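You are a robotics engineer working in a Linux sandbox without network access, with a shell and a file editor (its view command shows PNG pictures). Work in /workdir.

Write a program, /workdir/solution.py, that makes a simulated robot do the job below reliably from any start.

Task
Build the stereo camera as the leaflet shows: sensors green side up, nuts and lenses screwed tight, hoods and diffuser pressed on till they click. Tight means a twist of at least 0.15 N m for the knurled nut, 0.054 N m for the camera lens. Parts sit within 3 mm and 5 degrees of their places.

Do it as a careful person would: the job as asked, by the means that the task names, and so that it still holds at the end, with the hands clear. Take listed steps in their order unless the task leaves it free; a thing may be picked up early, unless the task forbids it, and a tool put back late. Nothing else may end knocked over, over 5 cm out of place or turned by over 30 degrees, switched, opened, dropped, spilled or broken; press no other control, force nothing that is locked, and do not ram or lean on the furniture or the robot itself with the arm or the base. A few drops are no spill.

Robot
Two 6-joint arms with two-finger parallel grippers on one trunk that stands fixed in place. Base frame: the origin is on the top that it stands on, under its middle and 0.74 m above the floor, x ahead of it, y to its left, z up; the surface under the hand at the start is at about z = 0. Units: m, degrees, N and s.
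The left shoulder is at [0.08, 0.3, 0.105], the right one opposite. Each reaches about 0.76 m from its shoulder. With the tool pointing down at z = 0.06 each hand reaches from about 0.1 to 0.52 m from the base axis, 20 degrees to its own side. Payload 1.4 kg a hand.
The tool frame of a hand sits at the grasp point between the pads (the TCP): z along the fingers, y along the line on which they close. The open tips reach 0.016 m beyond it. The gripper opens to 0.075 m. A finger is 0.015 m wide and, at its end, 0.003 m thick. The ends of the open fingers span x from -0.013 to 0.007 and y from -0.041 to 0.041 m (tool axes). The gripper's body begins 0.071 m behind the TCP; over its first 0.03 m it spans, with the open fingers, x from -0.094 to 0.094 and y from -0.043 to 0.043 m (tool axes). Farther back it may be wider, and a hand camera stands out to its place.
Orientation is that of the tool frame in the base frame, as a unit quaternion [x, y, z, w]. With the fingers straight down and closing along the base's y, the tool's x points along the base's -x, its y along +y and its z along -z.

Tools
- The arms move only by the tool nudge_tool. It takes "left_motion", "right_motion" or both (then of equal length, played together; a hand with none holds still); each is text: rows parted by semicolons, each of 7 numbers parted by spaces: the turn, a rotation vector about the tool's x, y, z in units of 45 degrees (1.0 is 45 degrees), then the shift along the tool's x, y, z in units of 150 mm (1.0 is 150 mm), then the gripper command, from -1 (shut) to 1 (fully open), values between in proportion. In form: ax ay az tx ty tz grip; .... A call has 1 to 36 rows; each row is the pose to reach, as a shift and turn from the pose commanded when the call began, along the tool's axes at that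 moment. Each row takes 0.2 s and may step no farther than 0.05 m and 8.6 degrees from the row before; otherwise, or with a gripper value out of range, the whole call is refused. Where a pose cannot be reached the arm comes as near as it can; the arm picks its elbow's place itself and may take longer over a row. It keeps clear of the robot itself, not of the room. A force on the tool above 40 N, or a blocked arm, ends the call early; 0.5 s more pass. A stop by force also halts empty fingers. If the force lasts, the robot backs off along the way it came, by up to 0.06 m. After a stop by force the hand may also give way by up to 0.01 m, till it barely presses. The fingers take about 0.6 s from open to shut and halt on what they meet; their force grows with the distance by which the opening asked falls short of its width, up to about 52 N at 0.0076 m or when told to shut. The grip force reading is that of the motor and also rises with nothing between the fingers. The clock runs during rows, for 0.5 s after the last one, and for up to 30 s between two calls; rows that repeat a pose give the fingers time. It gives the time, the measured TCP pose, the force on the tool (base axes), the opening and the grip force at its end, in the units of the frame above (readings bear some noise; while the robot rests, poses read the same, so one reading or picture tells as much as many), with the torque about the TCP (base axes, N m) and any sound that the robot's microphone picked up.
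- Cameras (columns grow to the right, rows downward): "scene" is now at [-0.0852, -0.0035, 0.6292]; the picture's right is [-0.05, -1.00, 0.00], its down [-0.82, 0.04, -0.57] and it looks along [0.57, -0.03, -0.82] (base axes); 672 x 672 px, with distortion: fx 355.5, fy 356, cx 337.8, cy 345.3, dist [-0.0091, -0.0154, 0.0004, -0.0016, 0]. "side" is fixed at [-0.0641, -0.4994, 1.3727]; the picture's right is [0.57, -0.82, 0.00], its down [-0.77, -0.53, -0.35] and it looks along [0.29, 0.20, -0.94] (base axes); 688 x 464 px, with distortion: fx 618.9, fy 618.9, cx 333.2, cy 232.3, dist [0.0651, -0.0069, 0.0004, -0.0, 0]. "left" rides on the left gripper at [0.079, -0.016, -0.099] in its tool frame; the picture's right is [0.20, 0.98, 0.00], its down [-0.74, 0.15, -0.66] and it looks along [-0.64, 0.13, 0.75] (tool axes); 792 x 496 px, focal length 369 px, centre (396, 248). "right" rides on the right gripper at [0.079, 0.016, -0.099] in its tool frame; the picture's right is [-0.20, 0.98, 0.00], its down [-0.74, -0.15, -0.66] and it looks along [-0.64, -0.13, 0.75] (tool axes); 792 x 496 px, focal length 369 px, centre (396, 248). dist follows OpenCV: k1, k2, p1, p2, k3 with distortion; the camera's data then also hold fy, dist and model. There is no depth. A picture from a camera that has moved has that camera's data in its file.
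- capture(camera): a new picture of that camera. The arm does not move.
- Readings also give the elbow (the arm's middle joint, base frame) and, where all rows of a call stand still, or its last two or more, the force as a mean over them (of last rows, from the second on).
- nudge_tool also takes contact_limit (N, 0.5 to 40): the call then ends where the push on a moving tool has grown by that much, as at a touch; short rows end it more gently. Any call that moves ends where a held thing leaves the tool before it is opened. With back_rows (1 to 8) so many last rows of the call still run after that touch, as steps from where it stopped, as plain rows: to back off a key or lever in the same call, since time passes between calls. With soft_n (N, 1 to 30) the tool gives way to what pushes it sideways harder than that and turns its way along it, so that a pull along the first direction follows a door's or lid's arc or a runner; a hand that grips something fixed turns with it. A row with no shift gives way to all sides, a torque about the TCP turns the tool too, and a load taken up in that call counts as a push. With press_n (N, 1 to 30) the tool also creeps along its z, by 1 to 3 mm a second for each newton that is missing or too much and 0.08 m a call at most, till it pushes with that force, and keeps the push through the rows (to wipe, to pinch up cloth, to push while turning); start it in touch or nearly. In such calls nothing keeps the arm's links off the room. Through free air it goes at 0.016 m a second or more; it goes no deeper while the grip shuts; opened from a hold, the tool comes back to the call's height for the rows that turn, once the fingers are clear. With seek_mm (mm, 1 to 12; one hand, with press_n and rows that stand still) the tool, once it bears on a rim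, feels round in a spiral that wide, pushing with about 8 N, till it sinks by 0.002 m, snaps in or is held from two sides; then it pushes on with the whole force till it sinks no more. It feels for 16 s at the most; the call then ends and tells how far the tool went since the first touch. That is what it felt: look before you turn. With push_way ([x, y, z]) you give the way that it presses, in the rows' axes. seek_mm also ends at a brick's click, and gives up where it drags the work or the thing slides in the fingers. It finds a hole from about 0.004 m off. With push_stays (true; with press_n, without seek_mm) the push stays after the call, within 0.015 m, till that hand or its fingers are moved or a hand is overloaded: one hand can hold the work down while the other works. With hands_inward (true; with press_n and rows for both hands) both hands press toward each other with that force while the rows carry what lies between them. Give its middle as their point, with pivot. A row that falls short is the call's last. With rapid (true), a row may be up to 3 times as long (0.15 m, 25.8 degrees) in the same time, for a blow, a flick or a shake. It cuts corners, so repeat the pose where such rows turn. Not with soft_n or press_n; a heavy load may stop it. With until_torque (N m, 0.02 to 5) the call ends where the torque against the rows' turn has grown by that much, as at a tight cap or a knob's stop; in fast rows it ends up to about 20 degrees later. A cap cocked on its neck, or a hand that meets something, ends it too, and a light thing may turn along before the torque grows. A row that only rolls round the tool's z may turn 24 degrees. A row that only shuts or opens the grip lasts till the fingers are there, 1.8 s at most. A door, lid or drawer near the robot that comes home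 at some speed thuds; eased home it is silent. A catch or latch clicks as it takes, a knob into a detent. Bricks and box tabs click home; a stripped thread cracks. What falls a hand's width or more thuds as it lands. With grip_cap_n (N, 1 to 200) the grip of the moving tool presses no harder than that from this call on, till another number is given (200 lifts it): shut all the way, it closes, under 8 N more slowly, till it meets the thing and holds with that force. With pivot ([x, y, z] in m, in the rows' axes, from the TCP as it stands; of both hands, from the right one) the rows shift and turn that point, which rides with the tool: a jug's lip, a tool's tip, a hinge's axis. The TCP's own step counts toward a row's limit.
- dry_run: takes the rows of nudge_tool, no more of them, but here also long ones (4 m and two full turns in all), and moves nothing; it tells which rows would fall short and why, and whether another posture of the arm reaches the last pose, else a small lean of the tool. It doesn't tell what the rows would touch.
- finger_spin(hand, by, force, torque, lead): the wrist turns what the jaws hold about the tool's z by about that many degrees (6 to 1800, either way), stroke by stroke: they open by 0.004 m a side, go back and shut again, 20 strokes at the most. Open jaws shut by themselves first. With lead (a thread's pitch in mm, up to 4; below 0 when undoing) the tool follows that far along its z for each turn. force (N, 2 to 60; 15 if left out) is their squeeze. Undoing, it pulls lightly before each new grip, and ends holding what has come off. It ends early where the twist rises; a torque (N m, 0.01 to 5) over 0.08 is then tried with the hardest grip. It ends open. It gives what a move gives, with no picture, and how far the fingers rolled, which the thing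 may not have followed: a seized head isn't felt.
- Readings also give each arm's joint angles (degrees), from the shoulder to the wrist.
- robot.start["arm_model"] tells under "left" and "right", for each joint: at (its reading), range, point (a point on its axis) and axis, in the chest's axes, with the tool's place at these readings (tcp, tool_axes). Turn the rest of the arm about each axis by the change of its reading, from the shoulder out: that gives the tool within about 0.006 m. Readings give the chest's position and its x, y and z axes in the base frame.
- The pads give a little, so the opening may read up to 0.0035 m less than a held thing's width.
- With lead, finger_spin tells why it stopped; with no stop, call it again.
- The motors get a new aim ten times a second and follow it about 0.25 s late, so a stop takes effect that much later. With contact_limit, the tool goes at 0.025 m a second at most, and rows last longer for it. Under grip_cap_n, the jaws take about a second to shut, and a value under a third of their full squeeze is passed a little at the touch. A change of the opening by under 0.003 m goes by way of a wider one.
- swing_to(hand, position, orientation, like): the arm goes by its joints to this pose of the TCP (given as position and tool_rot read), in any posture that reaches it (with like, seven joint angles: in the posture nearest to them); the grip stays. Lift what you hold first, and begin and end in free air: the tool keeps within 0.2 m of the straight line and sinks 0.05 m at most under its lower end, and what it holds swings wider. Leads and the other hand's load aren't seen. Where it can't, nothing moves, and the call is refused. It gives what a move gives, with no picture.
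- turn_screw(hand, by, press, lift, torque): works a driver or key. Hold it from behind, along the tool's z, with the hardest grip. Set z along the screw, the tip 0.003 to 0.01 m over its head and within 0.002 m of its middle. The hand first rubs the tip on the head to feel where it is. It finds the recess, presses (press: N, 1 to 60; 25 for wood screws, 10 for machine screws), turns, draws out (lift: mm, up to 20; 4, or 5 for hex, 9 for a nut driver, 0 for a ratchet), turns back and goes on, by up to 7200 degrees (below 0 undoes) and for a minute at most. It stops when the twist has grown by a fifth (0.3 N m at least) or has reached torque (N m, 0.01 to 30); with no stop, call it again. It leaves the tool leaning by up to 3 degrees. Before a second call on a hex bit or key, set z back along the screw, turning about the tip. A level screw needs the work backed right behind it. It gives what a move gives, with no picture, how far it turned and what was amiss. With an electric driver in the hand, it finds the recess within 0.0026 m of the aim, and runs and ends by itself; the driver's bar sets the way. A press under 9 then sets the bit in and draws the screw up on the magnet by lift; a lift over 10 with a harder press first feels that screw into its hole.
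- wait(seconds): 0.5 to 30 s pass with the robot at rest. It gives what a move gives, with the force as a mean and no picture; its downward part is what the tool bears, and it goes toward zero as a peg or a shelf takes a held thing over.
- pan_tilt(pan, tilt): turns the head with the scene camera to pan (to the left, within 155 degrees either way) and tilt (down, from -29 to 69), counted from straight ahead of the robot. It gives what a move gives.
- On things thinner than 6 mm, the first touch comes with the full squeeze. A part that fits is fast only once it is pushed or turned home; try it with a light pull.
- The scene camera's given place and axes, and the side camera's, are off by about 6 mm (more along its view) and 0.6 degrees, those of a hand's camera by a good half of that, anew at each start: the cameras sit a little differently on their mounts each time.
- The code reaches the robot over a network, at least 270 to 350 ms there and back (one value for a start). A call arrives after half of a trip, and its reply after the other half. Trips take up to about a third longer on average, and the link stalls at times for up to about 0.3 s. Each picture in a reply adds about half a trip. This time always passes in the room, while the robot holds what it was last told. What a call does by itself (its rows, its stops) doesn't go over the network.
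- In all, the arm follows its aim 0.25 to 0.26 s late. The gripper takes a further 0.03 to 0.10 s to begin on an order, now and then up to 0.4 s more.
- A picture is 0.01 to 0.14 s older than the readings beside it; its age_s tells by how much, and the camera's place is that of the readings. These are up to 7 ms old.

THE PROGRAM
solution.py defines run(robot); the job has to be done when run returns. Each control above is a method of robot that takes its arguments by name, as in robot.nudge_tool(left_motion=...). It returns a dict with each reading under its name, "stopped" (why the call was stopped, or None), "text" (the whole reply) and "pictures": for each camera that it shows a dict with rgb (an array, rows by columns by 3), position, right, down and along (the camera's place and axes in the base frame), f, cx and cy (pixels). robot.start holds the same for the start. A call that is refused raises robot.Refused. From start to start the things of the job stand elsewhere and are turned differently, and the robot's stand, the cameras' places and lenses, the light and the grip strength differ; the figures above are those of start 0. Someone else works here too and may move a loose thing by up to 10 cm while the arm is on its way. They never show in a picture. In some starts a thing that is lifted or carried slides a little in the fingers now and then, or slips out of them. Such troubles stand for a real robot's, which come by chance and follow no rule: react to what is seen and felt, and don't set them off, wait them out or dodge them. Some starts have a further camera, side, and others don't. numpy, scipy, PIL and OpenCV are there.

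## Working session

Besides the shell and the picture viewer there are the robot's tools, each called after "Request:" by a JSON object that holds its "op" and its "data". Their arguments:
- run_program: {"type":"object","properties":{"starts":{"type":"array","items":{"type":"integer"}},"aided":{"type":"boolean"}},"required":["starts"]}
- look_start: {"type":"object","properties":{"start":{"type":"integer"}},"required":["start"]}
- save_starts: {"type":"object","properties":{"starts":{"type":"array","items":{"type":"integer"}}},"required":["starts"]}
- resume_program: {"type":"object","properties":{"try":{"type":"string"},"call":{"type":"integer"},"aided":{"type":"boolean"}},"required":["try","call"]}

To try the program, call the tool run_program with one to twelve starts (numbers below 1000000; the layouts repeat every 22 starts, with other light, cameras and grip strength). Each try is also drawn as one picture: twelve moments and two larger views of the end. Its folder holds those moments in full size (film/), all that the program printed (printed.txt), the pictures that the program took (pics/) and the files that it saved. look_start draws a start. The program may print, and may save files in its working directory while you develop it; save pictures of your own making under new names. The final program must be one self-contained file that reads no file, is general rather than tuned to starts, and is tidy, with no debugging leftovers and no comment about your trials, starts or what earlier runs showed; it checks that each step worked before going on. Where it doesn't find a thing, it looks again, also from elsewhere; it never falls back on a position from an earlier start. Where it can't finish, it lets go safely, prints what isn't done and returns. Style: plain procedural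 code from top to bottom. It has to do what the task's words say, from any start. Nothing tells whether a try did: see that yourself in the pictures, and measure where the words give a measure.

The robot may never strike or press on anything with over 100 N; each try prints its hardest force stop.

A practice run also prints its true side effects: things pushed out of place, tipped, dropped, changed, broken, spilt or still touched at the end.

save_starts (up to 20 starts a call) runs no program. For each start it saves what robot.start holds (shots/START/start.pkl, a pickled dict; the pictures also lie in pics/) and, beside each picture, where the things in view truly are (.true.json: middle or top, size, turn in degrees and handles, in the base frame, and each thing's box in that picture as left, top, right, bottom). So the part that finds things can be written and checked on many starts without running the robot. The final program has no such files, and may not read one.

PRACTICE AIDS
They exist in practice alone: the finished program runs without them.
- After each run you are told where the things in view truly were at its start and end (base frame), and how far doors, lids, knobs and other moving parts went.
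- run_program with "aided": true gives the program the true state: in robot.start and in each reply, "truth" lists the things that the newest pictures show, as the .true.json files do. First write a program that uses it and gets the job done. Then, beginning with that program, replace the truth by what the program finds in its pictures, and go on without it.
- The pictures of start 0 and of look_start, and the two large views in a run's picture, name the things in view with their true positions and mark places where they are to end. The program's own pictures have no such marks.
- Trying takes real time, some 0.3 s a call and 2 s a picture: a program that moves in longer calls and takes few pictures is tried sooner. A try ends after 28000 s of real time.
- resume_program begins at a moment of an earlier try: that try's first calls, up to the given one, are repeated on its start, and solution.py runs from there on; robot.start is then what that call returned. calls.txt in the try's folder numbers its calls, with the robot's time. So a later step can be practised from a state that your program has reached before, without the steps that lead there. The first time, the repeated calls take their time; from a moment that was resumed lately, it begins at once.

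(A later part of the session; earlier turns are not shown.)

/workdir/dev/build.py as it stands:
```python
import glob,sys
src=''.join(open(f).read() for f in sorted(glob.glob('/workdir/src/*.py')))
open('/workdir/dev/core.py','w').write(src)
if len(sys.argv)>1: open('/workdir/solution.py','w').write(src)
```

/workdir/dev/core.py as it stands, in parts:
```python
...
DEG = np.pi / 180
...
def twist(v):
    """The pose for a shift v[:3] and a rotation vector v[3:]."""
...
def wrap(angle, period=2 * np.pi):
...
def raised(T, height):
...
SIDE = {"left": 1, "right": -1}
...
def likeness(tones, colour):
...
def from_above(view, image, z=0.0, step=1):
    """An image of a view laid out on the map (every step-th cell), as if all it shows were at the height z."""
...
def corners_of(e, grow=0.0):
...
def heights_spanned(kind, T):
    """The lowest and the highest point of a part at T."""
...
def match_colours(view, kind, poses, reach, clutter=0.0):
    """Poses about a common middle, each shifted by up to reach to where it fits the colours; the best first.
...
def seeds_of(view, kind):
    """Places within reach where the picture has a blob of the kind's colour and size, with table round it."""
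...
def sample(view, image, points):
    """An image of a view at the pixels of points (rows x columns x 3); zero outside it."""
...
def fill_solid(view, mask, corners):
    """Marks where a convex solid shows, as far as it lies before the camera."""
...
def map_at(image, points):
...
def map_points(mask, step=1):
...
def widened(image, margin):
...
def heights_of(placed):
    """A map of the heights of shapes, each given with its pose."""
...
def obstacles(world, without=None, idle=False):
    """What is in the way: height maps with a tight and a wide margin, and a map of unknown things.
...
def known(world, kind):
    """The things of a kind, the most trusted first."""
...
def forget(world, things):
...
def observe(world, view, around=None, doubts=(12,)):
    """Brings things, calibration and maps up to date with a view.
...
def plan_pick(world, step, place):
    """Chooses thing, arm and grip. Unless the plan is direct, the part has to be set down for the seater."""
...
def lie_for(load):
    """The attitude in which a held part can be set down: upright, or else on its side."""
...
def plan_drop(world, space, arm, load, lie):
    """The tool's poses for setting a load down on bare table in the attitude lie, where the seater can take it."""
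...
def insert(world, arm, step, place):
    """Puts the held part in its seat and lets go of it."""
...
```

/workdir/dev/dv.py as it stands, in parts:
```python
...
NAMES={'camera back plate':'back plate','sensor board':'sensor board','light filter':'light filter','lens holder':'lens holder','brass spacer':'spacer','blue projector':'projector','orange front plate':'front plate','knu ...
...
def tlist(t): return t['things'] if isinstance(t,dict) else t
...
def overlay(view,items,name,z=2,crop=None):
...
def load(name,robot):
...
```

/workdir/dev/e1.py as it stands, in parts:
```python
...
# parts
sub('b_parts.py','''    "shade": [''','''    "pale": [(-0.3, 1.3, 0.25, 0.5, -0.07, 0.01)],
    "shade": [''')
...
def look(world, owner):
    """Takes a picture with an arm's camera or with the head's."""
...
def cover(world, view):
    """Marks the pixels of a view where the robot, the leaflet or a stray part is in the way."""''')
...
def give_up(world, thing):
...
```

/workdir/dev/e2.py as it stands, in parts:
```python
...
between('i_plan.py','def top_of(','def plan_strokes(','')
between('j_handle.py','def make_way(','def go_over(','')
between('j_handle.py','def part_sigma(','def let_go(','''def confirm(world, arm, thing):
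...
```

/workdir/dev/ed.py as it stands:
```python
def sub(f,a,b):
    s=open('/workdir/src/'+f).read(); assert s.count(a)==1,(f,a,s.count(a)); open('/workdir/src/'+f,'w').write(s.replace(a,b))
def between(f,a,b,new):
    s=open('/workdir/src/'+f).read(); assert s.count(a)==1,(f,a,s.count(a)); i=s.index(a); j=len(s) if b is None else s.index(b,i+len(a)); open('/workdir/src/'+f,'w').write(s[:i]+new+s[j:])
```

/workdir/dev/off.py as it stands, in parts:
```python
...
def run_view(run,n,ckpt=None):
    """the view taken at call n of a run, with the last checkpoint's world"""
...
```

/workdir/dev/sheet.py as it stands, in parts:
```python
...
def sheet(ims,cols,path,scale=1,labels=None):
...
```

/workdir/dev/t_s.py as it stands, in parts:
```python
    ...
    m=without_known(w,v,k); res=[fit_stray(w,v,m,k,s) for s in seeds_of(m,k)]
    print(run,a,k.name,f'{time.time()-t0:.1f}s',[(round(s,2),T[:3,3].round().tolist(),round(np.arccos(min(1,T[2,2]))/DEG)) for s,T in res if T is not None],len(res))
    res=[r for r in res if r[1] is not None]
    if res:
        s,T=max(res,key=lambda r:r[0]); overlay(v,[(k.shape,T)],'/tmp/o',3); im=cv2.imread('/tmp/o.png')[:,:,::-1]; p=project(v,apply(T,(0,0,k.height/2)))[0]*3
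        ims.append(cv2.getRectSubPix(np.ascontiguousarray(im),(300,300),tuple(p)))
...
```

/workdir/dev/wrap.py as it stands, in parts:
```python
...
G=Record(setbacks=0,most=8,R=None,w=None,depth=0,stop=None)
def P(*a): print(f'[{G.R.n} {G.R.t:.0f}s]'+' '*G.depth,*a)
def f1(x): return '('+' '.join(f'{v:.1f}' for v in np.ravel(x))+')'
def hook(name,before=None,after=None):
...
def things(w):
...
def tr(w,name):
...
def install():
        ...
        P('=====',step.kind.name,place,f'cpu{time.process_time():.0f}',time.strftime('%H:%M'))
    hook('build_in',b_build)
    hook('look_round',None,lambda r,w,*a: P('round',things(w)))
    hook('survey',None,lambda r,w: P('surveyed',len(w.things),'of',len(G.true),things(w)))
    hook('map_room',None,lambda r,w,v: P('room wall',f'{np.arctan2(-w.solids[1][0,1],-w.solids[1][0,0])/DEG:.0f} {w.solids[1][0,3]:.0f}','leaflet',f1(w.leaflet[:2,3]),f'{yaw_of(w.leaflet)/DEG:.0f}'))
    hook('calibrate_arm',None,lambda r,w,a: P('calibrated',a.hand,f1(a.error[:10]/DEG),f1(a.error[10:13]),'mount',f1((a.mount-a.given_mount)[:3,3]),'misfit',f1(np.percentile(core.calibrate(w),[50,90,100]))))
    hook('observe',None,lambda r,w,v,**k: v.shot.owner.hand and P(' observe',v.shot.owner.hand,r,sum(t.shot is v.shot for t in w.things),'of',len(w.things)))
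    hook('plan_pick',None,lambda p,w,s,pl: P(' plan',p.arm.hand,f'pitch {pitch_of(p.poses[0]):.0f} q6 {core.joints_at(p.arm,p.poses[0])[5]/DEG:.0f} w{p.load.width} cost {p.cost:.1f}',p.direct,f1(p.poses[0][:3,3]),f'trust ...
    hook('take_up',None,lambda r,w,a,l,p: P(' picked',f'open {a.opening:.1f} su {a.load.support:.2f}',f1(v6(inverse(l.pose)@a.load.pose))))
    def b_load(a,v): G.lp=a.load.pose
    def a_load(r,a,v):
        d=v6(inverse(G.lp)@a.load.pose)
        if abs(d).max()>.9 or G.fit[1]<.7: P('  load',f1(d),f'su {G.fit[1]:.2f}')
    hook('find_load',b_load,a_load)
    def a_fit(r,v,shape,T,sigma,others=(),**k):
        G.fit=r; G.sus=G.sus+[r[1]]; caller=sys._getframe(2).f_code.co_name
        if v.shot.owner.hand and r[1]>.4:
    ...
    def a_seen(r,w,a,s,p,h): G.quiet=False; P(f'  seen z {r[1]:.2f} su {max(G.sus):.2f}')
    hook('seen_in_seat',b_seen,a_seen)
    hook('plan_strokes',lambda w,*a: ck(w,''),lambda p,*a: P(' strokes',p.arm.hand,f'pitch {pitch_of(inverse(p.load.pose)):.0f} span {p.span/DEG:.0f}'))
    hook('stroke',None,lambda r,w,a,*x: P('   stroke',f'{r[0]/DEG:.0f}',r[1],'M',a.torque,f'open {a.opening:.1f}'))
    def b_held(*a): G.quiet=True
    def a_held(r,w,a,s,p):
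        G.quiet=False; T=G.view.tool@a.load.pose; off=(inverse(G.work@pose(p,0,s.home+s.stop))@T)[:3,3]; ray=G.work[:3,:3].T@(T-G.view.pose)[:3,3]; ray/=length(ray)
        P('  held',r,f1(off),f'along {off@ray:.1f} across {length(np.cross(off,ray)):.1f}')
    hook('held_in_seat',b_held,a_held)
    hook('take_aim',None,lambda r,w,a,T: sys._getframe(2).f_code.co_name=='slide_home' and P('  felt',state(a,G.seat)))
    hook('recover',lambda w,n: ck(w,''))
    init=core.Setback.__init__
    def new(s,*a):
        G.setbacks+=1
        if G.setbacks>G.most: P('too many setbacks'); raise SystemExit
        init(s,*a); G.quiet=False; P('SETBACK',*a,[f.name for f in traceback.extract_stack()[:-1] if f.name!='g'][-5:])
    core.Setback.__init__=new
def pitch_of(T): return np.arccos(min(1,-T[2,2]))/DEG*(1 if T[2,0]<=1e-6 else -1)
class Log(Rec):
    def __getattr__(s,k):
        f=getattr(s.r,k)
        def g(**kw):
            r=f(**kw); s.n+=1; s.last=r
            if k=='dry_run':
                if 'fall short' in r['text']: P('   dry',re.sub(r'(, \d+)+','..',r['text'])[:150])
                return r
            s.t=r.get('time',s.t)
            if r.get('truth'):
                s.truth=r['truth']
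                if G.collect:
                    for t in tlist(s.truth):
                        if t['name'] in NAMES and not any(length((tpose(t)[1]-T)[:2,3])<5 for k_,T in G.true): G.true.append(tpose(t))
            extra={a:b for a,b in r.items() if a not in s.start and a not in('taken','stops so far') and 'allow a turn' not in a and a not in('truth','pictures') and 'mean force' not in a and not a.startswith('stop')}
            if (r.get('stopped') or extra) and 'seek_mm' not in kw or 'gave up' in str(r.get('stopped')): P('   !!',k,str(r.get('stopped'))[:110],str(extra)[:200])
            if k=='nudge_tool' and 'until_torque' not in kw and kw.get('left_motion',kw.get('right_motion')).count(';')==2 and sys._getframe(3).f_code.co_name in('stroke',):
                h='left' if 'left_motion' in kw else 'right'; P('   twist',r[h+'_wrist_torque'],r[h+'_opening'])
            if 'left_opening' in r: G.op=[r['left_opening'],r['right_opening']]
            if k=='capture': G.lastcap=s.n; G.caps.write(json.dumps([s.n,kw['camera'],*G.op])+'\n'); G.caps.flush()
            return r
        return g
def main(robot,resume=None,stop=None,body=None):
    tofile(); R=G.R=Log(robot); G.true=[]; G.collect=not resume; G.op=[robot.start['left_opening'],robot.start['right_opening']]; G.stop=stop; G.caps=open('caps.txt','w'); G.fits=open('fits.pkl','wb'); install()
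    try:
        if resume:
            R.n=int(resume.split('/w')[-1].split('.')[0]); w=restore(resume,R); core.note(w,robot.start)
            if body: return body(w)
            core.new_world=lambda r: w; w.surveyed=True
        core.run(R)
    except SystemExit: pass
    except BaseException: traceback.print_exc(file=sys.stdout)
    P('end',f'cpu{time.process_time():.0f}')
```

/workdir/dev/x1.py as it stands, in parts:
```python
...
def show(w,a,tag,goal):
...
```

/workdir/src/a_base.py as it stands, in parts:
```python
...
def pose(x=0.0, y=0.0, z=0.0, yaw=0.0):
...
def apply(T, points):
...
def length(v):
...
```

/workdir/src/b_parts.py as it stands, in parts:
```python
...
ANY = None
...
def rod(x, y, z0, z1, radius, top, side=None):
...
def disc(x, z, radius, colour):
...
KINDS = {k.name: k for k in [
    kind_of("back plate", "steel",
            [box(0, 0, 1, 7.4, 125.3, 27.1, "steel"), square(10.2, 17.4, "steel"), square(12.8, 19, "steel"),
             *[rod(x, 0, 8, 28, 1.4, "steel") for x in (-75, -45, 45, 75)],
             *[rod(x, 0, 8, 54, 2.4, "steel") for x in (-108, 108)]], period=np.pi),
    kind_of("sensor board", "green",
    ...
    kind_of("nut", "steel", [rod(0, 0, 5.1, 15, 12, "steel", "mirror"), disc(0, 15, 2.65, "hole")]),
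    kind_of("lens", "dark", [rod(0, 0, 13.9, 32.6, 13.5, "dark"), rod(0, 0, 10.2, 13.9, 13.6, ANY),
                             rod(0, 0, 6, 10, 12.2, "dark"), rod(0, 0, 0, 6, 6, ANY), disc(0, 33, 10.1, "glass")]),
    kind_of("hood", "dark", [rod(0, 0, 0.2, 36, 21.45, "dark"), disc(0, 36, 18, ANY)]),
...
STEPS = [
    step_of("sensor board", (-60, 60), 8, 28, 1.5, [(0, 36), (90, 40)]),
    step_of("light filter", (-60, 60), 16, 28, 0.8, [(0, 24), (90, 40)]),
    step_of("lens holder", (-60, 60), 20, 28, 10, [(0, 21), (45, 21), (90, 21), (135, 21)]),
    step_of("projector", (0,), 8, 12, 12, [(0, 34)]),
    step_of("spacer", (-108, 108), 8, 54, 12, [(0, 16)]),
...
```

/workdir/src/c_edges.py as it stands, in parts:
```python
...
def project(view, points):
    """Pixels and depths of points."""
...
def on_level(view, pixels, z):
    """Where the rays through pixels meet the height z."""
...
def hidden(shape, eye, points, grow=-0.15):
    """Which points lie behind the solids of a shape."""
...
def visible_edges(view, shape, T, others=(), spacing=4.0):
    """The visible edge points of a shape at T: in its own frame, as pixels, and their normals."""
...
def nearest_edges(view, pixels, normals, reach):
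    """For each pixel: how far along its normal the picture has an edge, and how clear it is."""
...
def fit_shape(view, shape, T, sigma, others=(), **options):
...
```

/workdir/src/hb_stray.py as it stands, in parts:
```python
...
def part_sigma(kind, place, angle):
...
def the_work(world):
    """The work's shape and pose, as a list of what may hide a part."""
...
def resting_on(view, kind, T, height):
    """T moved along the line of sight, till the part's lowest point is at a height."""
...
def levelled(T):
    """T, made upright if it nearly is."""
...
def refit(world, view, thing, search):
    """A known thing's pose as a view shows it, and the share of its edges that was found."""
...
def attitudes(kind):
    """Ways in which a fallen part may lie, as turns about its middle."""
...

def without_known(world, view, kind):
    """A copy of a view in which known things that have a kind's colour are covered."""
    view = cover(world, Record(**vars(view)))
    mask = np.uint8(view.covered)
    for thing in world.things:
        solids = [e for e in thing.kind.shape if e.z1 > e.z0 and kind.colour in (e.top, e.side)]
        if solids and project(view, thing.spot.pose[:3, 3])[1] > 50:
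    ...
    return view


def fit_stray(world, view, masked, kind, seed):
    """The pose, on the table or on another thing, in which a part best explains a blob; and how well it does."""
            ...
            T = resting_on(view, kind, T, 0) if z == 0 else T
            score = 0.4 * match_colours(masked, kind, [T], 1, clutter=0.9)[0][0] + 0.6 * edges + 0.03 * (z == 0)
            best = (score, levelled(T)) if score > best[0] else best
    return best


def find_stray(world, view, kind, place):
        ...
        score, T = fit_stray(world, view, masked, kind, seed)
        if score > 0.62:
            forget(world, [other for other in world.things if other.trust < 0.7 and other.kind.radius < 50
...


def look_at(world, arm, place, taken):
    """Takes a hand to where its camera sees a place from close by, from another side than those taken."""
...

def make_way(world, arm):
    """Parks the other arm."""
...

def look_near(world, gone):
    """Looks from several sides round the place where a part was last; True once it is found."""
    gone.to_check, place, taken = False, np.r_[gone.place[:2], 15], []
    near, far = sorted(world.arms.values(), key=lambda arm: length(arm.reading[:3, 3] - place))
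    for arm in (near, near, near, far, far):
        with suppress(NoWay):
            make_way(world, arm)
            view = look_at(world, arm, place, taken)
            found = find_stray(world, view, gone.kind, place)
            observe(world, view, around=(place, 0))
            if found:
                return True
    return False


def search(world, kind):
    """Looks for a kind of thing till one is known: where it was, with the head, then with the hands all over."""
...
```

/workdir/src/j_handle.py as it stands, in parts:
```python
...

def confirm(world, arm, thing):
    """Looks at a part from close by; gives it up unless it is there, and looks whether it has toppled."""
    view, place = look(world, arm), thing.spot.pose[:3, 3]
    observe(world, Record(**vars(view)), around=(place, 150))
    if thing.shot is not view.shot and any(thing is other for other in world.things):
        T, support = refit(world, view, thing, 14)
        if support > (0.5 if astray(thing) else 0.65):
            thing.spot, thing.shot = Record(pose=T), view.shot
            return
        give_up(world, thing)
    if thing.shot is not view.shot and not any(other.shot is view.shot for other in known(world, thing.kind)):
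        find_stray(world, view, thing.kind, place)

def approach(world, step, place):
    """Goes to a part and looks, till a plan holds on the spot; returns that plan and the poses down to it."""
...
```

View /workdir/view/c.png

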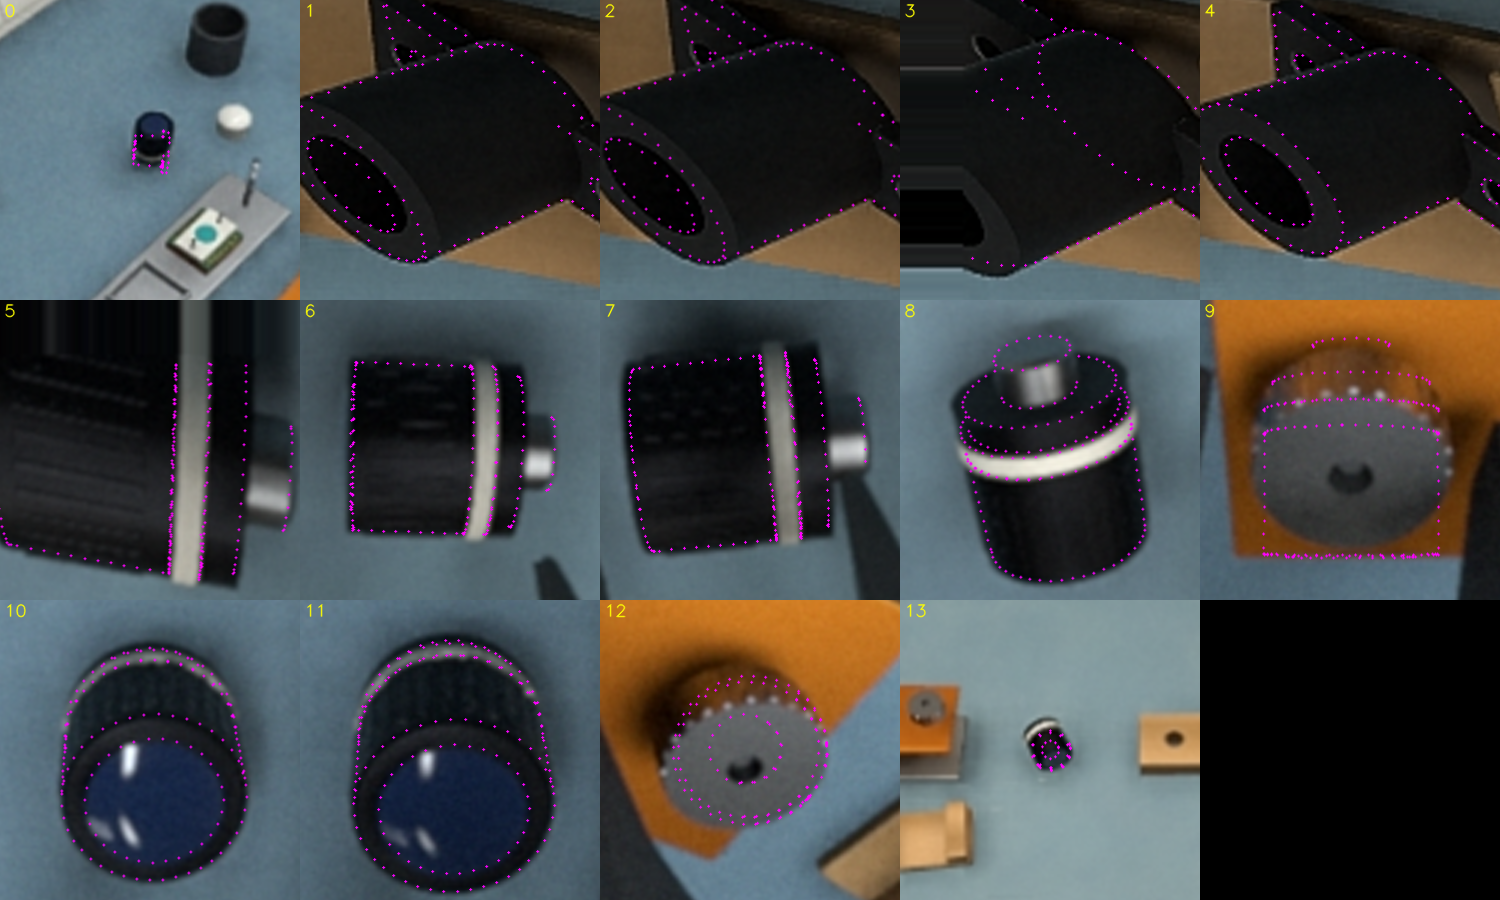

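```bash
cd /workdir/dev; python - <<'E'
from ed import *
sub('hb_stray.py','''            score = 0.4 * match_colours(masked, kind, [T], 1, clutter=0.9)[0][0] + 0.6 * edges + 0.03 * (z == 0)
''','''            shown, whole = (len(visible_edges(view, kind.shape, T, others)[0]) for others in (the_work(world), ()))
            edges *= min(1, shown / (0.85 * whole + 1))
            score = 0.4 * match_colours(masked, kind, [T], 1, clutter=0.9)[0][0] + 0.6 * edges + 0.03 * (z == 0)
''')
sub('hb_stray.py','score > 0.62','score > 0.68')
E
python build.py; cat > t_s2.py <<'E'
"""false alarms of find_stray: all kinds still to do, on hand views"""
from off import *
import random
random.seed(int(sys.argv[1])); out=[]; t0=time.time(); ims=[]; labels=[]
runs=['032_start22','032_start23','032_start27','032_start34']+[os.path.basename(d) for d in glob.glob('/workdir/runs/027_*')]
while time.time()-t0<240:
    run=random.choice(runs); caps=[json.loads(l) for l in open(f'/workdir/runs/{run}/caps.txt')]
    cks=sorted(int(f.split('/w')[-1].split('.')[0]) for f in glob.glob(f'/workdir/runs/{run}/w*.gz'))
    caps=[c for c in caps if c[1]!='scene' and cks and c[0]>cks[0]-40 and (c[2 if c[1]=='left' else 3] or 0)>.03 and min([c[0]-k for k in cks if k<=c[0]] or [0])<8]
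    if not caps: continue
    c=random.choice(caps)
    try: w,v=run_view(run,c[0])
    except Exception as e: continue
    k=random.choice([s.kind for s,_ in w.to_do]); m=without_known(w,v,k)
    for s in sorted(seeds_of(m,k),key=lambda s:length(s-v.pose[:2,3]))[:4]:
        sc,T=fit_stray(w,v,m,k,s); out.append(sc)
        if sc>.62:
            labels.append(f'{run[6:]} {c[0]} {k.name[:9]} {sc:.2f}'); print(labels[-1],T[:3,3].round(),round(np.arccos(min(1,T[2,2]))/DEG),f'd{project(v,T[:3,3])[1]:.0f}')
            overlay(v,[(k.shape,T)],'/tmp/o'+sys.argv[1],2); im=cv2.imread(f'/tmp/o{sys.argv[1]}.png')[:,:,::-1]; p=project(v,apply(T,(0,0,k.height/2)))[0]*2
            ims.append(cv2.getRectSubPix(np.ascontiguousarray(im),(200,200),tuple(p)))
print(len(out),np.percentile(out,[50,90,97]))
if ims: sheet(ims[:24],8,f'/workdir/view/c{sys.argv[1]}.png',1,labels)
E
export OMP_NUM_THREADS=1; (python t_s2.py 1 > /tmp/s1.txt 2>&1 &) ; python t_s2.py 2 2>&1 | tail -30; sleep 8; tail -30 /tmp/s1.txt
```

```text
art20 63 light fil 0.67 [ 340. -156.    9.] 30 d328
art21 44 light fil 0.68 [359. 149.  12.] 35 d370
art21 44 light fil 0.65 [374. 347.   7.] 35 d376
art15 66 nut 0.66 [ 132. -142.    6.] 50 d235
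art15 66 nut 0.73 [ 323. -100.   17.] 116 d394
art21 41 diffuser 0.69 [460. 259.  17.] 145 d179
art21 41 diffuser 0.65 [455. 372.  17.] 147 d254
art19 54 hood 0.75 [ 350. -140.   15.] 44 d397
art19 54 hood 0.63 [ 419. -184.   41.] 136 d430
art15 35 lens hold 0.65 [ 682. -185.    6.] 18 d463
art15 44 diffuser 0.75 [367. 102.   7.] 38 d313
art19 63 nut 0.73 [412.  41.  26.] 85 d246
art14 66 lens 0.64 [  88. -113.    1.] 11 d276
art16 41 light fil 0.63 [410. 146.   5.] 18 d400
art34 40 diffuser 0.73 [251.   2.  23.] 128 d285
art34 40 diffuser 0.68 [430.  37.   7.] 37 d239
art15 57 hood 0.63 [318. 154.  33.] 54 d341
art16 60 lens hold 0.63 [ 91. 128.  26.] 150 d424
art23 577 diffuser 0.72 [331. 165.  23.] 117 d216
art20 35 diffuser 0.68 [ 339. -112.   17.] 125 d228
art20 35 diffuser 0.63 [ 338. -171.   27.] 127 d234
art20 35 diffuser 0.64 [ 344. -265.   10.] 53 d268
art23 478 nut 0.64 [334.  90.  17.] 116 d222
art23 478 nut 0.67 [484. 189.   2.] 34 d312
art22 1126 diffuser 0.90 [ 408. -386.   17.] 151 d172
art22 334 diffuser 0.77 [306.  35.  17.] 76 d146
art20 47 light fil 0.80 [306. -97.  10.] 31 d443
art20 47 light fil 0.66 [ 299. -162.   17.] 81 d485
art16 57 lens hold 0.64 [320. 346.  20.] 72 d359
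272 [0.48 0.68 0.76]
art20 35 nut 0.71 [325.  13.   7.] 54 d196
art12 67 lens hold 0.63 [ 697. -160.   10.] 29 d418
art17 38 spacer 0.68 [176. -48.  23.] 72 d170
art23 886 lens 0.72 [362.  86.  15.] 93 d264
art20 47 light fil 0.80 [306. -97.  10.] 31 d443
art20 47 light fil 0.66 [ 299. -162.   17.] 81 d485
art23 139 diffuser 0.78 [157. 143.  15.] 110 d179
art12 48 diffuser 0.67 [229.  -4.  17.] 44 d266
art12 48 diffuser 0.67 [247.  17.  17.] 44 d279
art12 48 diffuser 0.67 [292. -61.  12.] 89 d327
art15 63 nut 0.63 [162. 243.  13.] 93 d223
art15 63 nut 0.71 [280.  17.  21.] 74 d209
art15 63 nut 0.74 [291. 316.   4.] 40 d350
art27 362 lens hold 0.70 [346. -85.  15.] 57 d197
art27 362 lens hold 0.72 [459. 102.   6.] 33 d248
art14 38 light fil 0.66 [253. -24.  11.] 28 d312
art14 38 light fil 0.67 [338. 104.  17.] 101 d351
art14 38 light fil 0.67 [ 179. -145.   16.] 49 d274
art14 38 light fil 0.79 [417.  70.  25.] 21 d417
art16 44 nut 0.78 [394. 144.  18.] 33 d228
art23 1054 diffuser 0.74 [342. 153.  62.] 145 d108
art23 1054 diffuser 0.99 [285. -71.  13.] 177 d230
art14 60 hood 0.64 [ 262. -459.   41.] 142 d286
art14 66 light fil 0.62 [364. 139.  10.] 46 d564
art17 54 nut 0.67 [414. -38.   5.] 45 d296
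art17 47 nut 0.65 [573.  -1.  19.] 147 d224
art17 47 nut 0.78 [ 500. -217.    2.] 30 d344
art16 41 lens hold 0.65 [167.  83.  25.] 137 d222
art23 800 nut 0.67 [115. 277.  19.] 146 d286
309 [0.43 0.67 0.75]
```

View /workdir/view/c2.png

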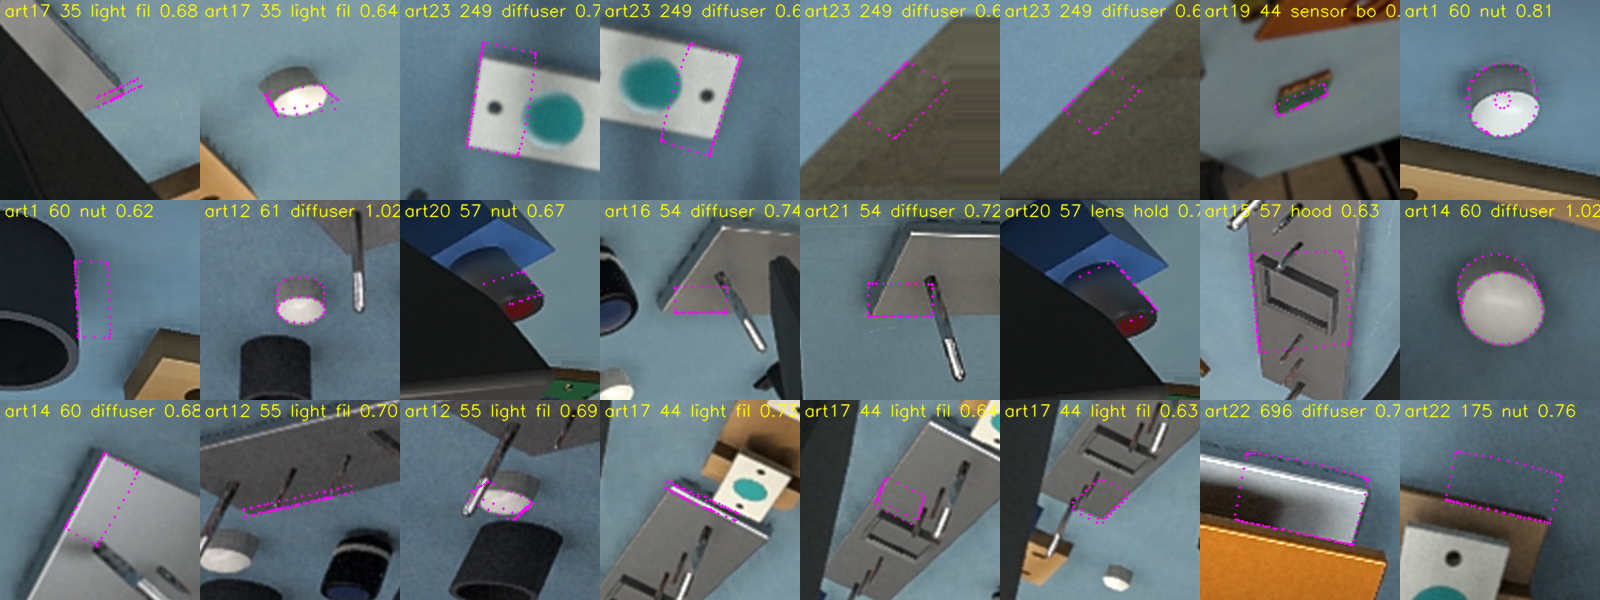

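```bash
cd /workdir/dev; python - <<'E'
from ed import *
between('hb_stray.py','def without_known(','def look_at(','''def edges_shown(world, view, kind, T):
    """The share of a part's outline that a view shows. Edges count once where they crowd, and little may be hidden."""
    _, pixels, normals = visible_edges(view, kind.shape, T, the_work(world))
    whole = len(np.unique(visible_edges(view, kind.shape, T)[1] // 5, axis=0))
    distinct = np.unique(pixels // 5, axis=0, return_index=True)[1]
    if len(distinct) < 15:
        return 0.0
    offsets, clear = nearest_edges(view, pixels[distinct], normals[distinct], 2)
    return np.sum((np.abs(offsets) < 1.1) & (clear > 0.25)) / max(len(distinct), 0.85 * whole)


def holds_up(world, view, thing):
    """Whether a view shows a thing about where it is known to be; if not, it is given up."""
    T = refit(world, view, thing, 14)[0]
    if edges_shown(world, view, thing.kind, T) > 0.58:
        thing.spot, thing.shot = Record(pose=T), view.shot
    else:
        give_up(world, thing)
    return thing.shot is view.shot


def without_known(world, view, kind):
    """A copy of a view in which the known things are covered; of a plate, only what has the kind's colour."""
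    view = cover(world, Record(**vars(view)))
    mask = np.uint8(view.covered)
    for thing in world.things:
        if project(view, thing.spot.pose[:3, 3])[1] > 50:
            T, support = refit(world, view, thing, 8)
            for e in thing.kind.shape if support > 0.6 or thing.trust > 0.7 else []:
                if thing.kind.radius < 50 or kind.colour in (e.top, e.side):
                    fill_solid(view, mask, apply(T if support > 0.6 else thing.spot.pose, corners_of(e, 1)))
    view.covered = mask > 0
    return view


def fit_stray(world, view, masked, kind, seed):
    """How well a part explains a blob, and in which pose, on the table or on another thing, it does so best."""
    under = heights_of([(thing.kind.shape, thing.spot.pose) for thing in world.things if thing.trust > 0.5])
    under = widened(np.maximum(under, 16 * (from_above(view, likeness(view.tones, "wood")) > 0.5)), 20)
    pixel = project(view, np.r_[seed, kind.rest + 0.7 * kind.shape[0].z1])[0]
    middles = {z: on_level(view, pixel, z + min(kind.width, kind.height) / 2) for z in (0, 8, 16, 28, 42, 56)}
    levels = [z for z, middle in middles.items() if map_at(under, middle) >= z - 4]
    middle = middles[levels[(len(levels) - 1) // 2]]
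    matches = match_colours(masked, kind, [pose(*middle) @ turned for turned in attitudes(kind)],
                            8 + 0.3 * kind.radius, clutter=0.9)
    best = 0.0, None
    for (colours, guess), z in itertools.product(matches[:12], levels):
        if colours > 0.35:
            T = fit_shape(view, kind.shape, resting_on(view, kind, guess, z), part_sigma(kind, 2, 10 * DEG),
                          the_work(world), reaches=(6, 4, 3, 2, 1.5))[0]
            T = resting_on(view, kind, T, 0) if z == 0 else T
            score = np.sqrt(match_colours(masked, kind, [T], 1, clutter=0.9)[0][0]) * edges_shown(world, view, kind, T)
            score += 0.03 * (z == 0) + 0.05 * (T[2, 2] > 0.99)
            best = (score, levelled(T)) if score > best[0] else best
    return best


def find_stray(world, view, kind, place):
    """Looks in a view for an unknown part of a kind that lies in any way, first round a place; returns it or None."""
    masked = without_known(world, view, kind)
    seeds = [seed for seed in seeds_of(masked, kind) if length(np.r_[seed, 0] - view.pose[:3, 3]) < 450]
    fits = [fit_stray(world, view, masked, kind, seed) for seed in sorted(seeds, key=lambda s: length(s - place[:2]))[:5]]
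    score, T = max(fits, key=lambda fit: fit[0], default=(0, None))
    if score < 0.6:
        return None
    forget(world, [other for other in world.things if other.trust < 0.7 and other.kind.radius < 50
                   and length((other.spot.pose - T)[:2, 3]) < kind.height + 10])
    world.things.append(Record(kind=kind, spot=Record(pose=T), trust=min(score, 1.0), shot=view.shot))
    return world.things[-1]


''')
between('hb_stray.py','def look_near(','def search(','''def look_near(world, gone):
    """Looks from several sides round the place where a part was last; True once two views show it."""
    gone.to_check, place, taken, found = False, np.r_[gone.place[:2], 15], [], None
    near, far = sorted(world.arms.values(), key=lambda arm: length(arm.reading[:3, 3] - place))
    for arm in [near] * 4 + [far] * 3:
        with suppress(NoWay):
            make_way(world, arm)
            view = look_at(world, arm, found.spot.pose[:3, 3] if found else place, taken)
            if found and holds_up(world, view, found):
                break
            found = find_stray(world, view, gone.kind, place)
            observe(world, view, around=(place, 0))
    return found is not None


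''')
between('j_handle.py','def confirm(','def approach(','''def confirm(world, arm, thing):
    """Looks at a part from close by; if it is gone, and no other one is in sight, looks whether it has toppled."""
    view, place = look(world, arm), thing.spot.pose[:3, 3]
    observe(world, Record(**vars(view)), around=(place, 150))
    if thing.shot is not view.shot and any(thing is other for other in world.things):
        holds_up(world, view, thing)
    if not any(other.shot is view.shot for other in known(world, thing.kind)):
        find_stray(world, view, thing.kind, place)


''')
E
python build.py; sed -i 's/if sc>.62/if sc>.55/; s/<240/<150/; s/for s in sorted(seeds_of(m,k),key/for s in sorted([s for s in seeds_of(m,k) if length(np.r_[s,0]-v.pose[:3,3])<450],key/' t_s2.py; sed -i 's/(round(s,2),T/(float(round(s,2)),T/; s/if T is not None\],len/if T is not None and s>.4],len/' t_s.py
export OMP_NUM_THREADS=1; (python t_s2.py 2 > /tmp/s1.txt 2>&1 &) ; python t_s.py 032_start34 'lens holder' 387 389 396 399 lens 404 419 423 435 032_start23 lens 881 886 890 904 'light filter' 168 222 226 246 249 2>&1 | cut -c1-200; sleep 110; tail -30 /tmp/s1.txt
```

```text
032_start34 387 lens holder 5.2s [(0.5, [192.0, 32.0, 14.0], 22)] 4
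032_start34 389 lens holder 4.3s [(0.61, [190.0, 33.0, 13.0], 16)] 3
032_start34 396 lens holder 5.2s [(0.6, [200.0, 33.0, 21.0], 16)] 4
032_start34 399 lens holder 5.2s [(0.83, [189.0, 33.0, 12.0], 16)] 4
032_start34 404 lens 1.0s [(0.59, [507.0, -518.0, 14.0], 91)] 3
032_start34 419 lens 1.3s [(0.59, [506.0, -519.0, 14.0], 91)] 4
032_start34 423 lens 0.9s [(0.51, [506.0, -521.0, 14.0], 91)] 2
032_start34 435 lens 0.8s [(0.66, [501.0, -517.0, 15.0], 93)] 2
032_start23 881 lens 4.2s [(0.56, [358.0, 89.0, 16.0], 95)] 7
032_start23 886 lens 5.9s [(0.41, [-53.0, -242.0, 15.0], 92), (0.61, [362.0, 86.0, 15.0], 93), (0.99, [487.0, 216.0, 0.0], 0), (0.47, [362.0, 266.0, 30.0], 127)] 6
032_start23 890 lens 6.5s [(0.56, [372.0, 102.0, 19.0], 79), (0.92, [487.0, 215.0, 0.0], 0)] 5
032_start23 904 lens 2.1s [] 3
032_start23 168 light filter 0.0s [] 0
032_start23 222 light filter 2.2s [(0.53, [331.0, 284.0, 23.0], 49), (0.62, [325.0, 303.0, 10.0], 36), (1.0, [201.0, 480.0, 0.0], 0)] 3
032_start23 226 light filter 0.7s [(1.01, [201.0, 480.0, 0.0], 0)] 1
032_start23 246 light filter 1.4s [(0.82, [200.0, 479.0, 0.0], 0), (0.46, [-28.0, 576.0, 26.0], 35)] 2
032_start23 249 light filter 1.3s [(0.73, [200.0, 478.0, -0.0], 0), (0.5, [-47.0, 584.0, 12.0], 33)] 2
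art23 249 diffuser 0.62 [219. 468.  12.] 90 d175
art16 54 diffuser 0.55 [318. 142.   8.] 42 d346
art21 54 diffuser 0.58 [346. 136.   7.] 37 d297
art14 60 diffuser 0.57 [226. -44.  24.] 51 d251
art22 696 diffuser 0.66 [264.   5.  23.] 112 d148
art21 41 diffuser 0.62 [422. 554.  15.] 108 d372
art19 54 hood 0.60 [ 394. -154.   41.] 136 d410
art15 44 diffuser 0.61 [367. 102.   7.] 38 d313
art14 66 lens 0.57 [  90. -120.   10.] 5 d268
art34 40 diffuser 0.62 [240.   3.  11.] 71 d296
art23 577 diffuser 0.61 [315. 172.  28.] 67 d204
art22 334 diffuser 0.63 [303.  38.  12.] 82 d152
art27 562 nut 0.56 [613. -33.  19.] 135 d234
274 [0.24 0.49 0.58]
```

```bash
cd /workdir/dev; cat > t_m.py <<'E'
from off import *
k=KINDS['lens']; data=[]
for run,n in [('032_start34',404),('032_start34',419),('032_start34',423),('032_start34',435),('032_start34',439),('032_start23',886),('032_start23',890)]:
    w,v=run_view(run,n); forget(w,known(w,k)); m=without_known(w,v,k)
    s,T=max([fit_stray(w,v,m,k,s) for s in seeds_of(m,k)],key=lambda r:r[0]); data.append([w,v,T]); print(n,round(s,2),match_colours(m,k,[T],1,clutter=.9)[0][0],edges_shown(w,v,k,T))
def shape(p): return [rod(0,0,p[0],p[1],p[2],'dark'),rod(0,0,p[3],p[0],p[4],ANY),rod(0,0,p[5],p[3],p[6],'dark'),rod(0,0,0,p[5],p[7],ANY),disc(0,33,p[8],'glass')]
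def cost(p,keep=False):
    out=[]
    for d in data:
        w,v,T=d; T,su,_=fit_shape(v,shape(p),T,(2,2,2,.05,.05,1e-3),reaches=(3,2,1.5))
        _,px,nm=visible_edges(v,shape(p),T); o,c=nearest_edges(v,px,nm,3); out.append(np.mean(np.exp(-o*o/.8)*(c>.25)))
        if keep: d[2]=T
    return np.array(out)
p=np.array([13.9,32.6,13.5,10.2,13.6,6,12.2,6,10.1]); b=cost(p,True); print(b)
for it in range(3):
    for i in (0,1,3,4,5,6,7,8):
        for dlt in (.8,-.8,.4,-.4,.2,-.2):
            q=p.copy(); q[i]+=dlt; c=cost(q)
            if c.mean()>b.mean()+.002: p,b=q,cost(q,True)
    print(p,b)
ims=[]
for w,v,T in data[1:4]+data[5:6]:
    overlay(v,[(shape(p),T)],'/tmp/o',4); im=cv2.imread('/tmp/o.png')[:,:,::-1]; c=project(v,apply(T,(0,0,16)))[0]*4
    ims.append(np.uint8(255*(cv2.getRectSubPix(np.ascontiguousarray(im),(400,400),tuple(c))/255)**.6))
sheet(ims,4,'/workdir/view/c.png',1)
E
python t_m.py
```

```text
404 0.59 0.7225368144645294 0.6588235294117647
419 0.59 0.765395326887585 0.6363636363636364
423 0.51 0.7709629640541493 0.5466666666666666
435 0.66 0.9960810542106628 0.63
439 0.55 0.8652420038730568 0.5571428571428572
886 0.99 0.9180774967919331 0.8111111111111111
890 0.92 0.8934592880708634 0.7692307692307693
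[0.53 0.72 0.79 0.55 0.39 0.76 0.73]
[13.7 32.4 13.5 10.4 13.6  6.  13.4  5.2 10.1] [0.85 0.73 0.86 0.65 0.36 0.71 0.7 ]
[13.7 32.8 13.5 10.4 13.6  6.  13.4  5.2 10.3] [0.86 0.81 0.88 0.62 0.37 0.7  0.68]
[13.7 32.8 13.5 10.4 13.6  6.  13.4  5.2 10.3] [0.86 0.81 0.88 0.62 0.37 0.7  0.68]
```

View /workdir/view/c.png

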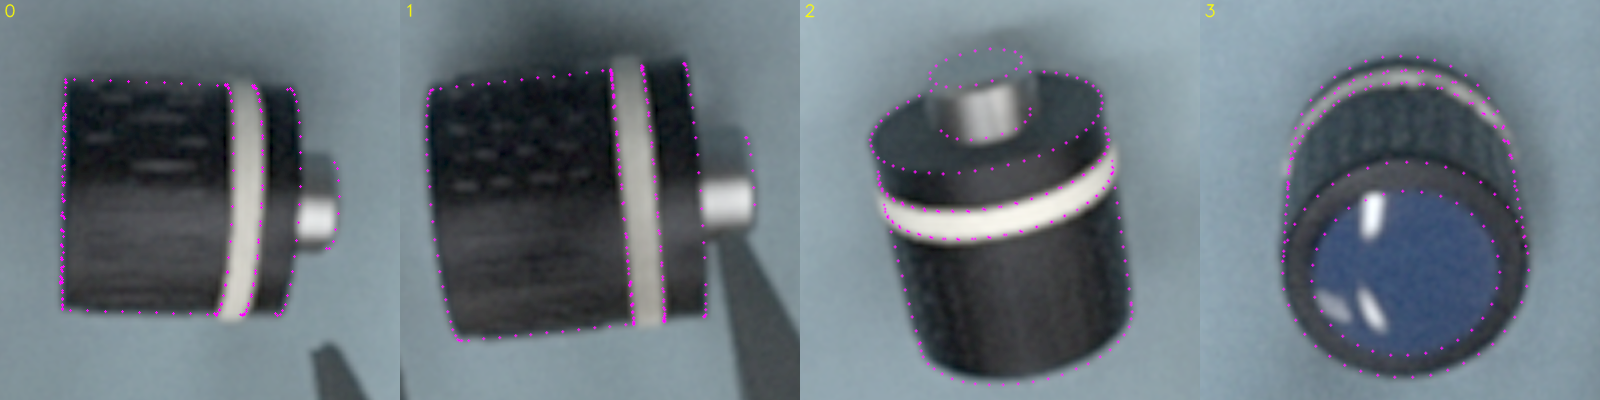

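```bash
cd /workdir/dev; python - <<'E'
from ed import *
sub('b_parts.py','''[rod(0, 0, 13.9, 32.6, 13.5, "dark"), rod(0, 0, 10.2, 13.9, 13.6, ANY),
                             rod(0, 0, 6, 10, 12.2, "dark"), rod(0, 0, 0, 6, 6, ANY), disc(0, 33, 10.1, "glass")]''',
'''[rod(0, 0, 13.8, 32.7, 13.5, "dark"), rod(0, 0, 10.3, 13.8, 13.7, ANY),
                             rod(0, 0, 6, 10.3, 13.4, "dark"), rod(0, 0, 0, 6, 5.8, ANY), disc(0, 33, 10.1, "glass")]''')
sub('hb_stray.py','score < 0.6:','score < 0.55:')
sub('hb_stray.py','T) > 0.58:','T) > 0.55:')
s=open('wrap.py').read()
s=s.replace("""    def b_held(*a): G.quiet=True
    def a_held(r,w,a,s,p):
        G.quiet=False; T=G.view.tool@a.load.pose;""","""    def b_held(*a): G.quiet=True
    def a_held(r,w,v,s,p,T):
        G.quiet=False;""").replace("hook('held_in_seat'","hook('in_seat'")
s=s.replace("hook('take_up',None,lambda r,w,a,l,p:","hook('take_up',None,lambda r,w,a,l,*p:")
s=s.replace("    hook('recover',","""    def show(T): return f1(T[:3,3])+f' tilt {np.arccos(np.clip(T[2,2],-1,1))/DEG:.0f}'
    hook('find_stray',None,lambda r,w,v,k,p: P('  stray',k.name,r and show(r.spot.pose)+f' {r.trust:.2f}',tr(w,k.name)))
    def a_shown(r,*a): G.shown=r
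    hook('edges_shown',None,a_shown)
    hook('holds_up',None,lambda r,w,v,t: P('  holds',r,f'{G.shown:.2f}',show(t.spot.pose)))
    hook('give_up',lambda w,t: t.trust>.6 and P('  gone',t.kind.name,show(t.spot.pose),f'{t.trust:.2f}'))
    def b_mark(w,*a): G.setbacks=0
    hook('mark_built',b_mark)
    if G.drops is not None:
        screw=core.screw_in
        core.screw_in=lambda w,s,p: s.kind.name=='nut' or screw(w,s,p)
    hook('recover',""")
s=s.replace("""            r=f(**kw); s.n+=1; s.last=r
""","""            dropped=k=='nudge_tool' and force_drop(kw)
            r=f(**kw); s.n+=1; s.last=r
            if dropped: r=dict(r,stopped='(test) the held thing left the tool')
""").replace("""                s.truth=r['truth']
""","""                s.truth=r['truth']; moved(r)
""")
s=s.replace("class Log(Rec):",'''def moved(r):
    if G.w is None or not G.w.to_do: return
    for t in tlist(r['truth']):
        c=np.array(t['centre'])*1000; seen=G.places.setdefault(t['name'],[]); d=[length(c-p) for p in seen]
        if d and min(d)<5: continue
        if NAMES.get(t['name'])==G.w.to_do[0][0].kind.name and min(length(c-1000*np.array(r[h+'_position'])) for h in SIDE)<45: continue
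        if len(seen)>=(1 if t['name'] not in NAMES else sum(len(s.places) for s in STEPS if s.kind.name==NAMES[t['name']]) or 1): P('  MOVED',t['name'],f1(c),'tilt',t.get('tilt'),'from',f1(seen[int(np.argmin(d))]))
        seen.append(c)
def force_drop(kw):
    w=G.w
    if not G.drops or w is None or not any(a.load for a in w.arms.values()) or 17-len(w.to_do) not in G.drops: return False
    a=[a for a in w.arms.values() if a.load][0]; key=a.hand+'_motion'; stack=[f.name for f in traceback.extract_stack()]; mode,u=G.drops[17-len(w.to_do)]
    if key not in kw or 'line_up' not in stack and 'find_way_in' not in stack: return False
    rows=kw[key].split(';')
    if mode<2 and ('travel' not in stack or 'rise' in stack or 'park' in stack or len(rows)<3): return False
    if mode==2 and 'find_way_in' not in stack: return False
    if mode==0: rows=rows[:max(3,int(len(rows)*(.3+.7*u)))]
    grip=(a.load.width+5)/37.5-1; rows=rows+[rows[-1]]*(mode>0); rows[-1]=' '.join(rows[-1].split()[:6]+[f'{grip:.3f}'])
    if mode==0: rows[-2]=' '.join(rows[-2].split()[:6]+[f'{grip:.3f}'])
    kw[key]=';'.join(rows[-36:]); a.grip=grip; del G.drops[17-len(w.to_do)]; P('DROP mode',mode); return True
class Log(Rec):''')
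s=s.replace("def main(robot,resume=None,stop=None,body=None):\n","def main(robot,resume=None,stop=None,body=None,drops=None):\n    G.drops=drops; G.places={}\n")
open('wrap.py','w').write(s)
open('/workdir/solution.py','w').write('''import sys,os,random
sys.path.insert(0,'/workdir/dev')
import wrap
def run(robot):
    r=random.Random(int(os.getcwd().split('start')[-1]))
    parts=r.sample([0,1,2,3,6,9,16],2)+r.sample([4,5,7,8,10,11,12,13,14,15],4)
    wrap.main(robot,drops={k:(r.choice([0,0,0,1,1,2]),r.random()) for k in parts})
''')
E
python build.py; cat > t_q.py <<'E'
"""offline planning for strays"""
from off import *
import core,random
rng=np.random.default_rng(1)
for run,n in [('032_start34',419),('032_start22',593)]:
  for name,tilt in [('lens',90),('spacer',90),('lens holder',90),('hood',90),('nut',180),('nut',35),('projector',90),('diffuser',90),('diffuser',180),('light filter',0),('front plate',0),('lens',180)]:
    w,v=run_view(run,n); k=KINDS[name]; st=[s for s in STEPS if s.kind is k][0]; w.to_do=[(st,st.places[0])]; forget(w,known(w,k))
    sp=obstacles(w); bare=map_points((widened(np.float32((sp.wide>0)|(w.table==0)),30)==0),5); bare=bare[(bare[:,0]>150)&(bare[:,0]<480)&(abs(bare[:,1])<330)]
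    T=pose(*bare[rng.integers(len(bare))],0,rng.uniform(0,6.3))@twist((0,0,0,0,tilt*DEG,0))@pose(yaw=np.pi/2*(name=='lens holder')); T=raised(T,-heights_spanned(k,T)[0])
    w.things.append(Record(kind=k,spot=Record(pose=T),trust=1,shot=None)); t0=time.time()
    try:
        p=plan_pick(w,st,st.places[0]); lie=lie_for(p.load); forget(w,[p.thing]); d=None if p.direct else plan_drop(w,obstacles(w,idle=True),p.arm,p.load,lie)
        print(name,tilt,T[:2,3],p.arm.hand,f'cost {p.cost:.1f} w{p.load.width} world pitch {wrap.pitch_of(p.poses[0]):.0f} tcp z {p.poses[0][2,3]:.1f}',p.direct,'lie',round(lie[2,2]),d and f'drop pitch {wrap.pitch_of(d[0]):.0f}',f'{time.time()-t0:.1f}s')
    except Setback as e: print(name,tilt,T[:2,3],e)
E
python t_q.py
```

```text
lens 90 [470. 160.] the lens or its place is out of reach
spacer 90 [280. 180.] right cost 18.7 w16 world pitch 45 tcp z 16.0 False lie 0 drop pitch 45 1.1s
lens holder 90 [400. 270.] left cost 11.6 w21 world pitch -36 tcp z 18.5 False lie 1 drop pitch 54 0.5s
hood 90 [280. 310.] right cost 18.8 w36 world pitch 45 tcp z 28.5 False lie 0 drop pitch 0 1.3s
nut 180 [290.  60.] left cost 18.5 w24 world pitch 45 tcp z 16.0 False lie 0 None 1.8s
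nut 35 [280. 270.] left cost 1.0 w24 world pitch 35 tcp z 20.3 True lie 1 None 0.2s
projector 90 [ 300. -290.] right cost 11.3 w34 world pitch -40 tcp z 24.7 False lie 1 drop pitch 50 0.3s
diffuser 90 [ 210. -310.] right cost 19.2 w12.2 world pitch -15 tcp z 21.8 False lie 0 drop pitch 0 1.5s
diffuser 180 [350. 270.] right cost 18.7 w24.2 world pitch 45 tcp z 16.0 False lie 0 None 1.6s
light filter 0 [460. 100.] left cost 2.0 w24 world pitch 0 tcp z 16.3 True lie 1 None 0.1s
front plate 0 [ 280. -270.] right cost 1.0 w55.6 world pitch 0 tcp z 16.3 True lie 1 None 0.0s
lens 180 [180. 160.] right cost 18.7 w28 world pitch 45 tcp z 16.8 False lie 0 None 1.8s
lens 90 [430. 290.] the lens or its place is out of reach
spacer 90 [ 200. -210.] the spacer or its place is out of reach
lens holder 90 [ 220. -290.] the lens holder or its place is out of reach
hood 90 [ 170. -140.] right cost 12.2 w42.8 world pitch -36 tcp z 29.5 False lie 1 drop pitch 54 1.0s
nut 180 [420. 230.] the nut or its place is out of reach
nut 35 [320. 310.] left cost 0.5 w24 world pitch 35 tcp z 20.3 True lie 1 None 0.2s
projector 90 [310. 300.] the projector or its place is out of reach
diffuser 90 [ 180. -140.] right cost 12.0 w24.2 world pitch -33 tcp z 20.5 False lie 1 None 1.6s
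diffuser 180 [430.  30.] left cost 18.7 w24.2 world pitch 45 tcp z 16.0 False lie 0 None 1.5s
light filter 0 [210.  80.] the light filter or its place is out of reach
front plate 0 [400.  50.] left cost 2.1 w55.6 world pitch 12 tcp z 17.0 True lie 1 None 0.1s
lens 180 [440. 230.] the lens or its place is out of reach
```

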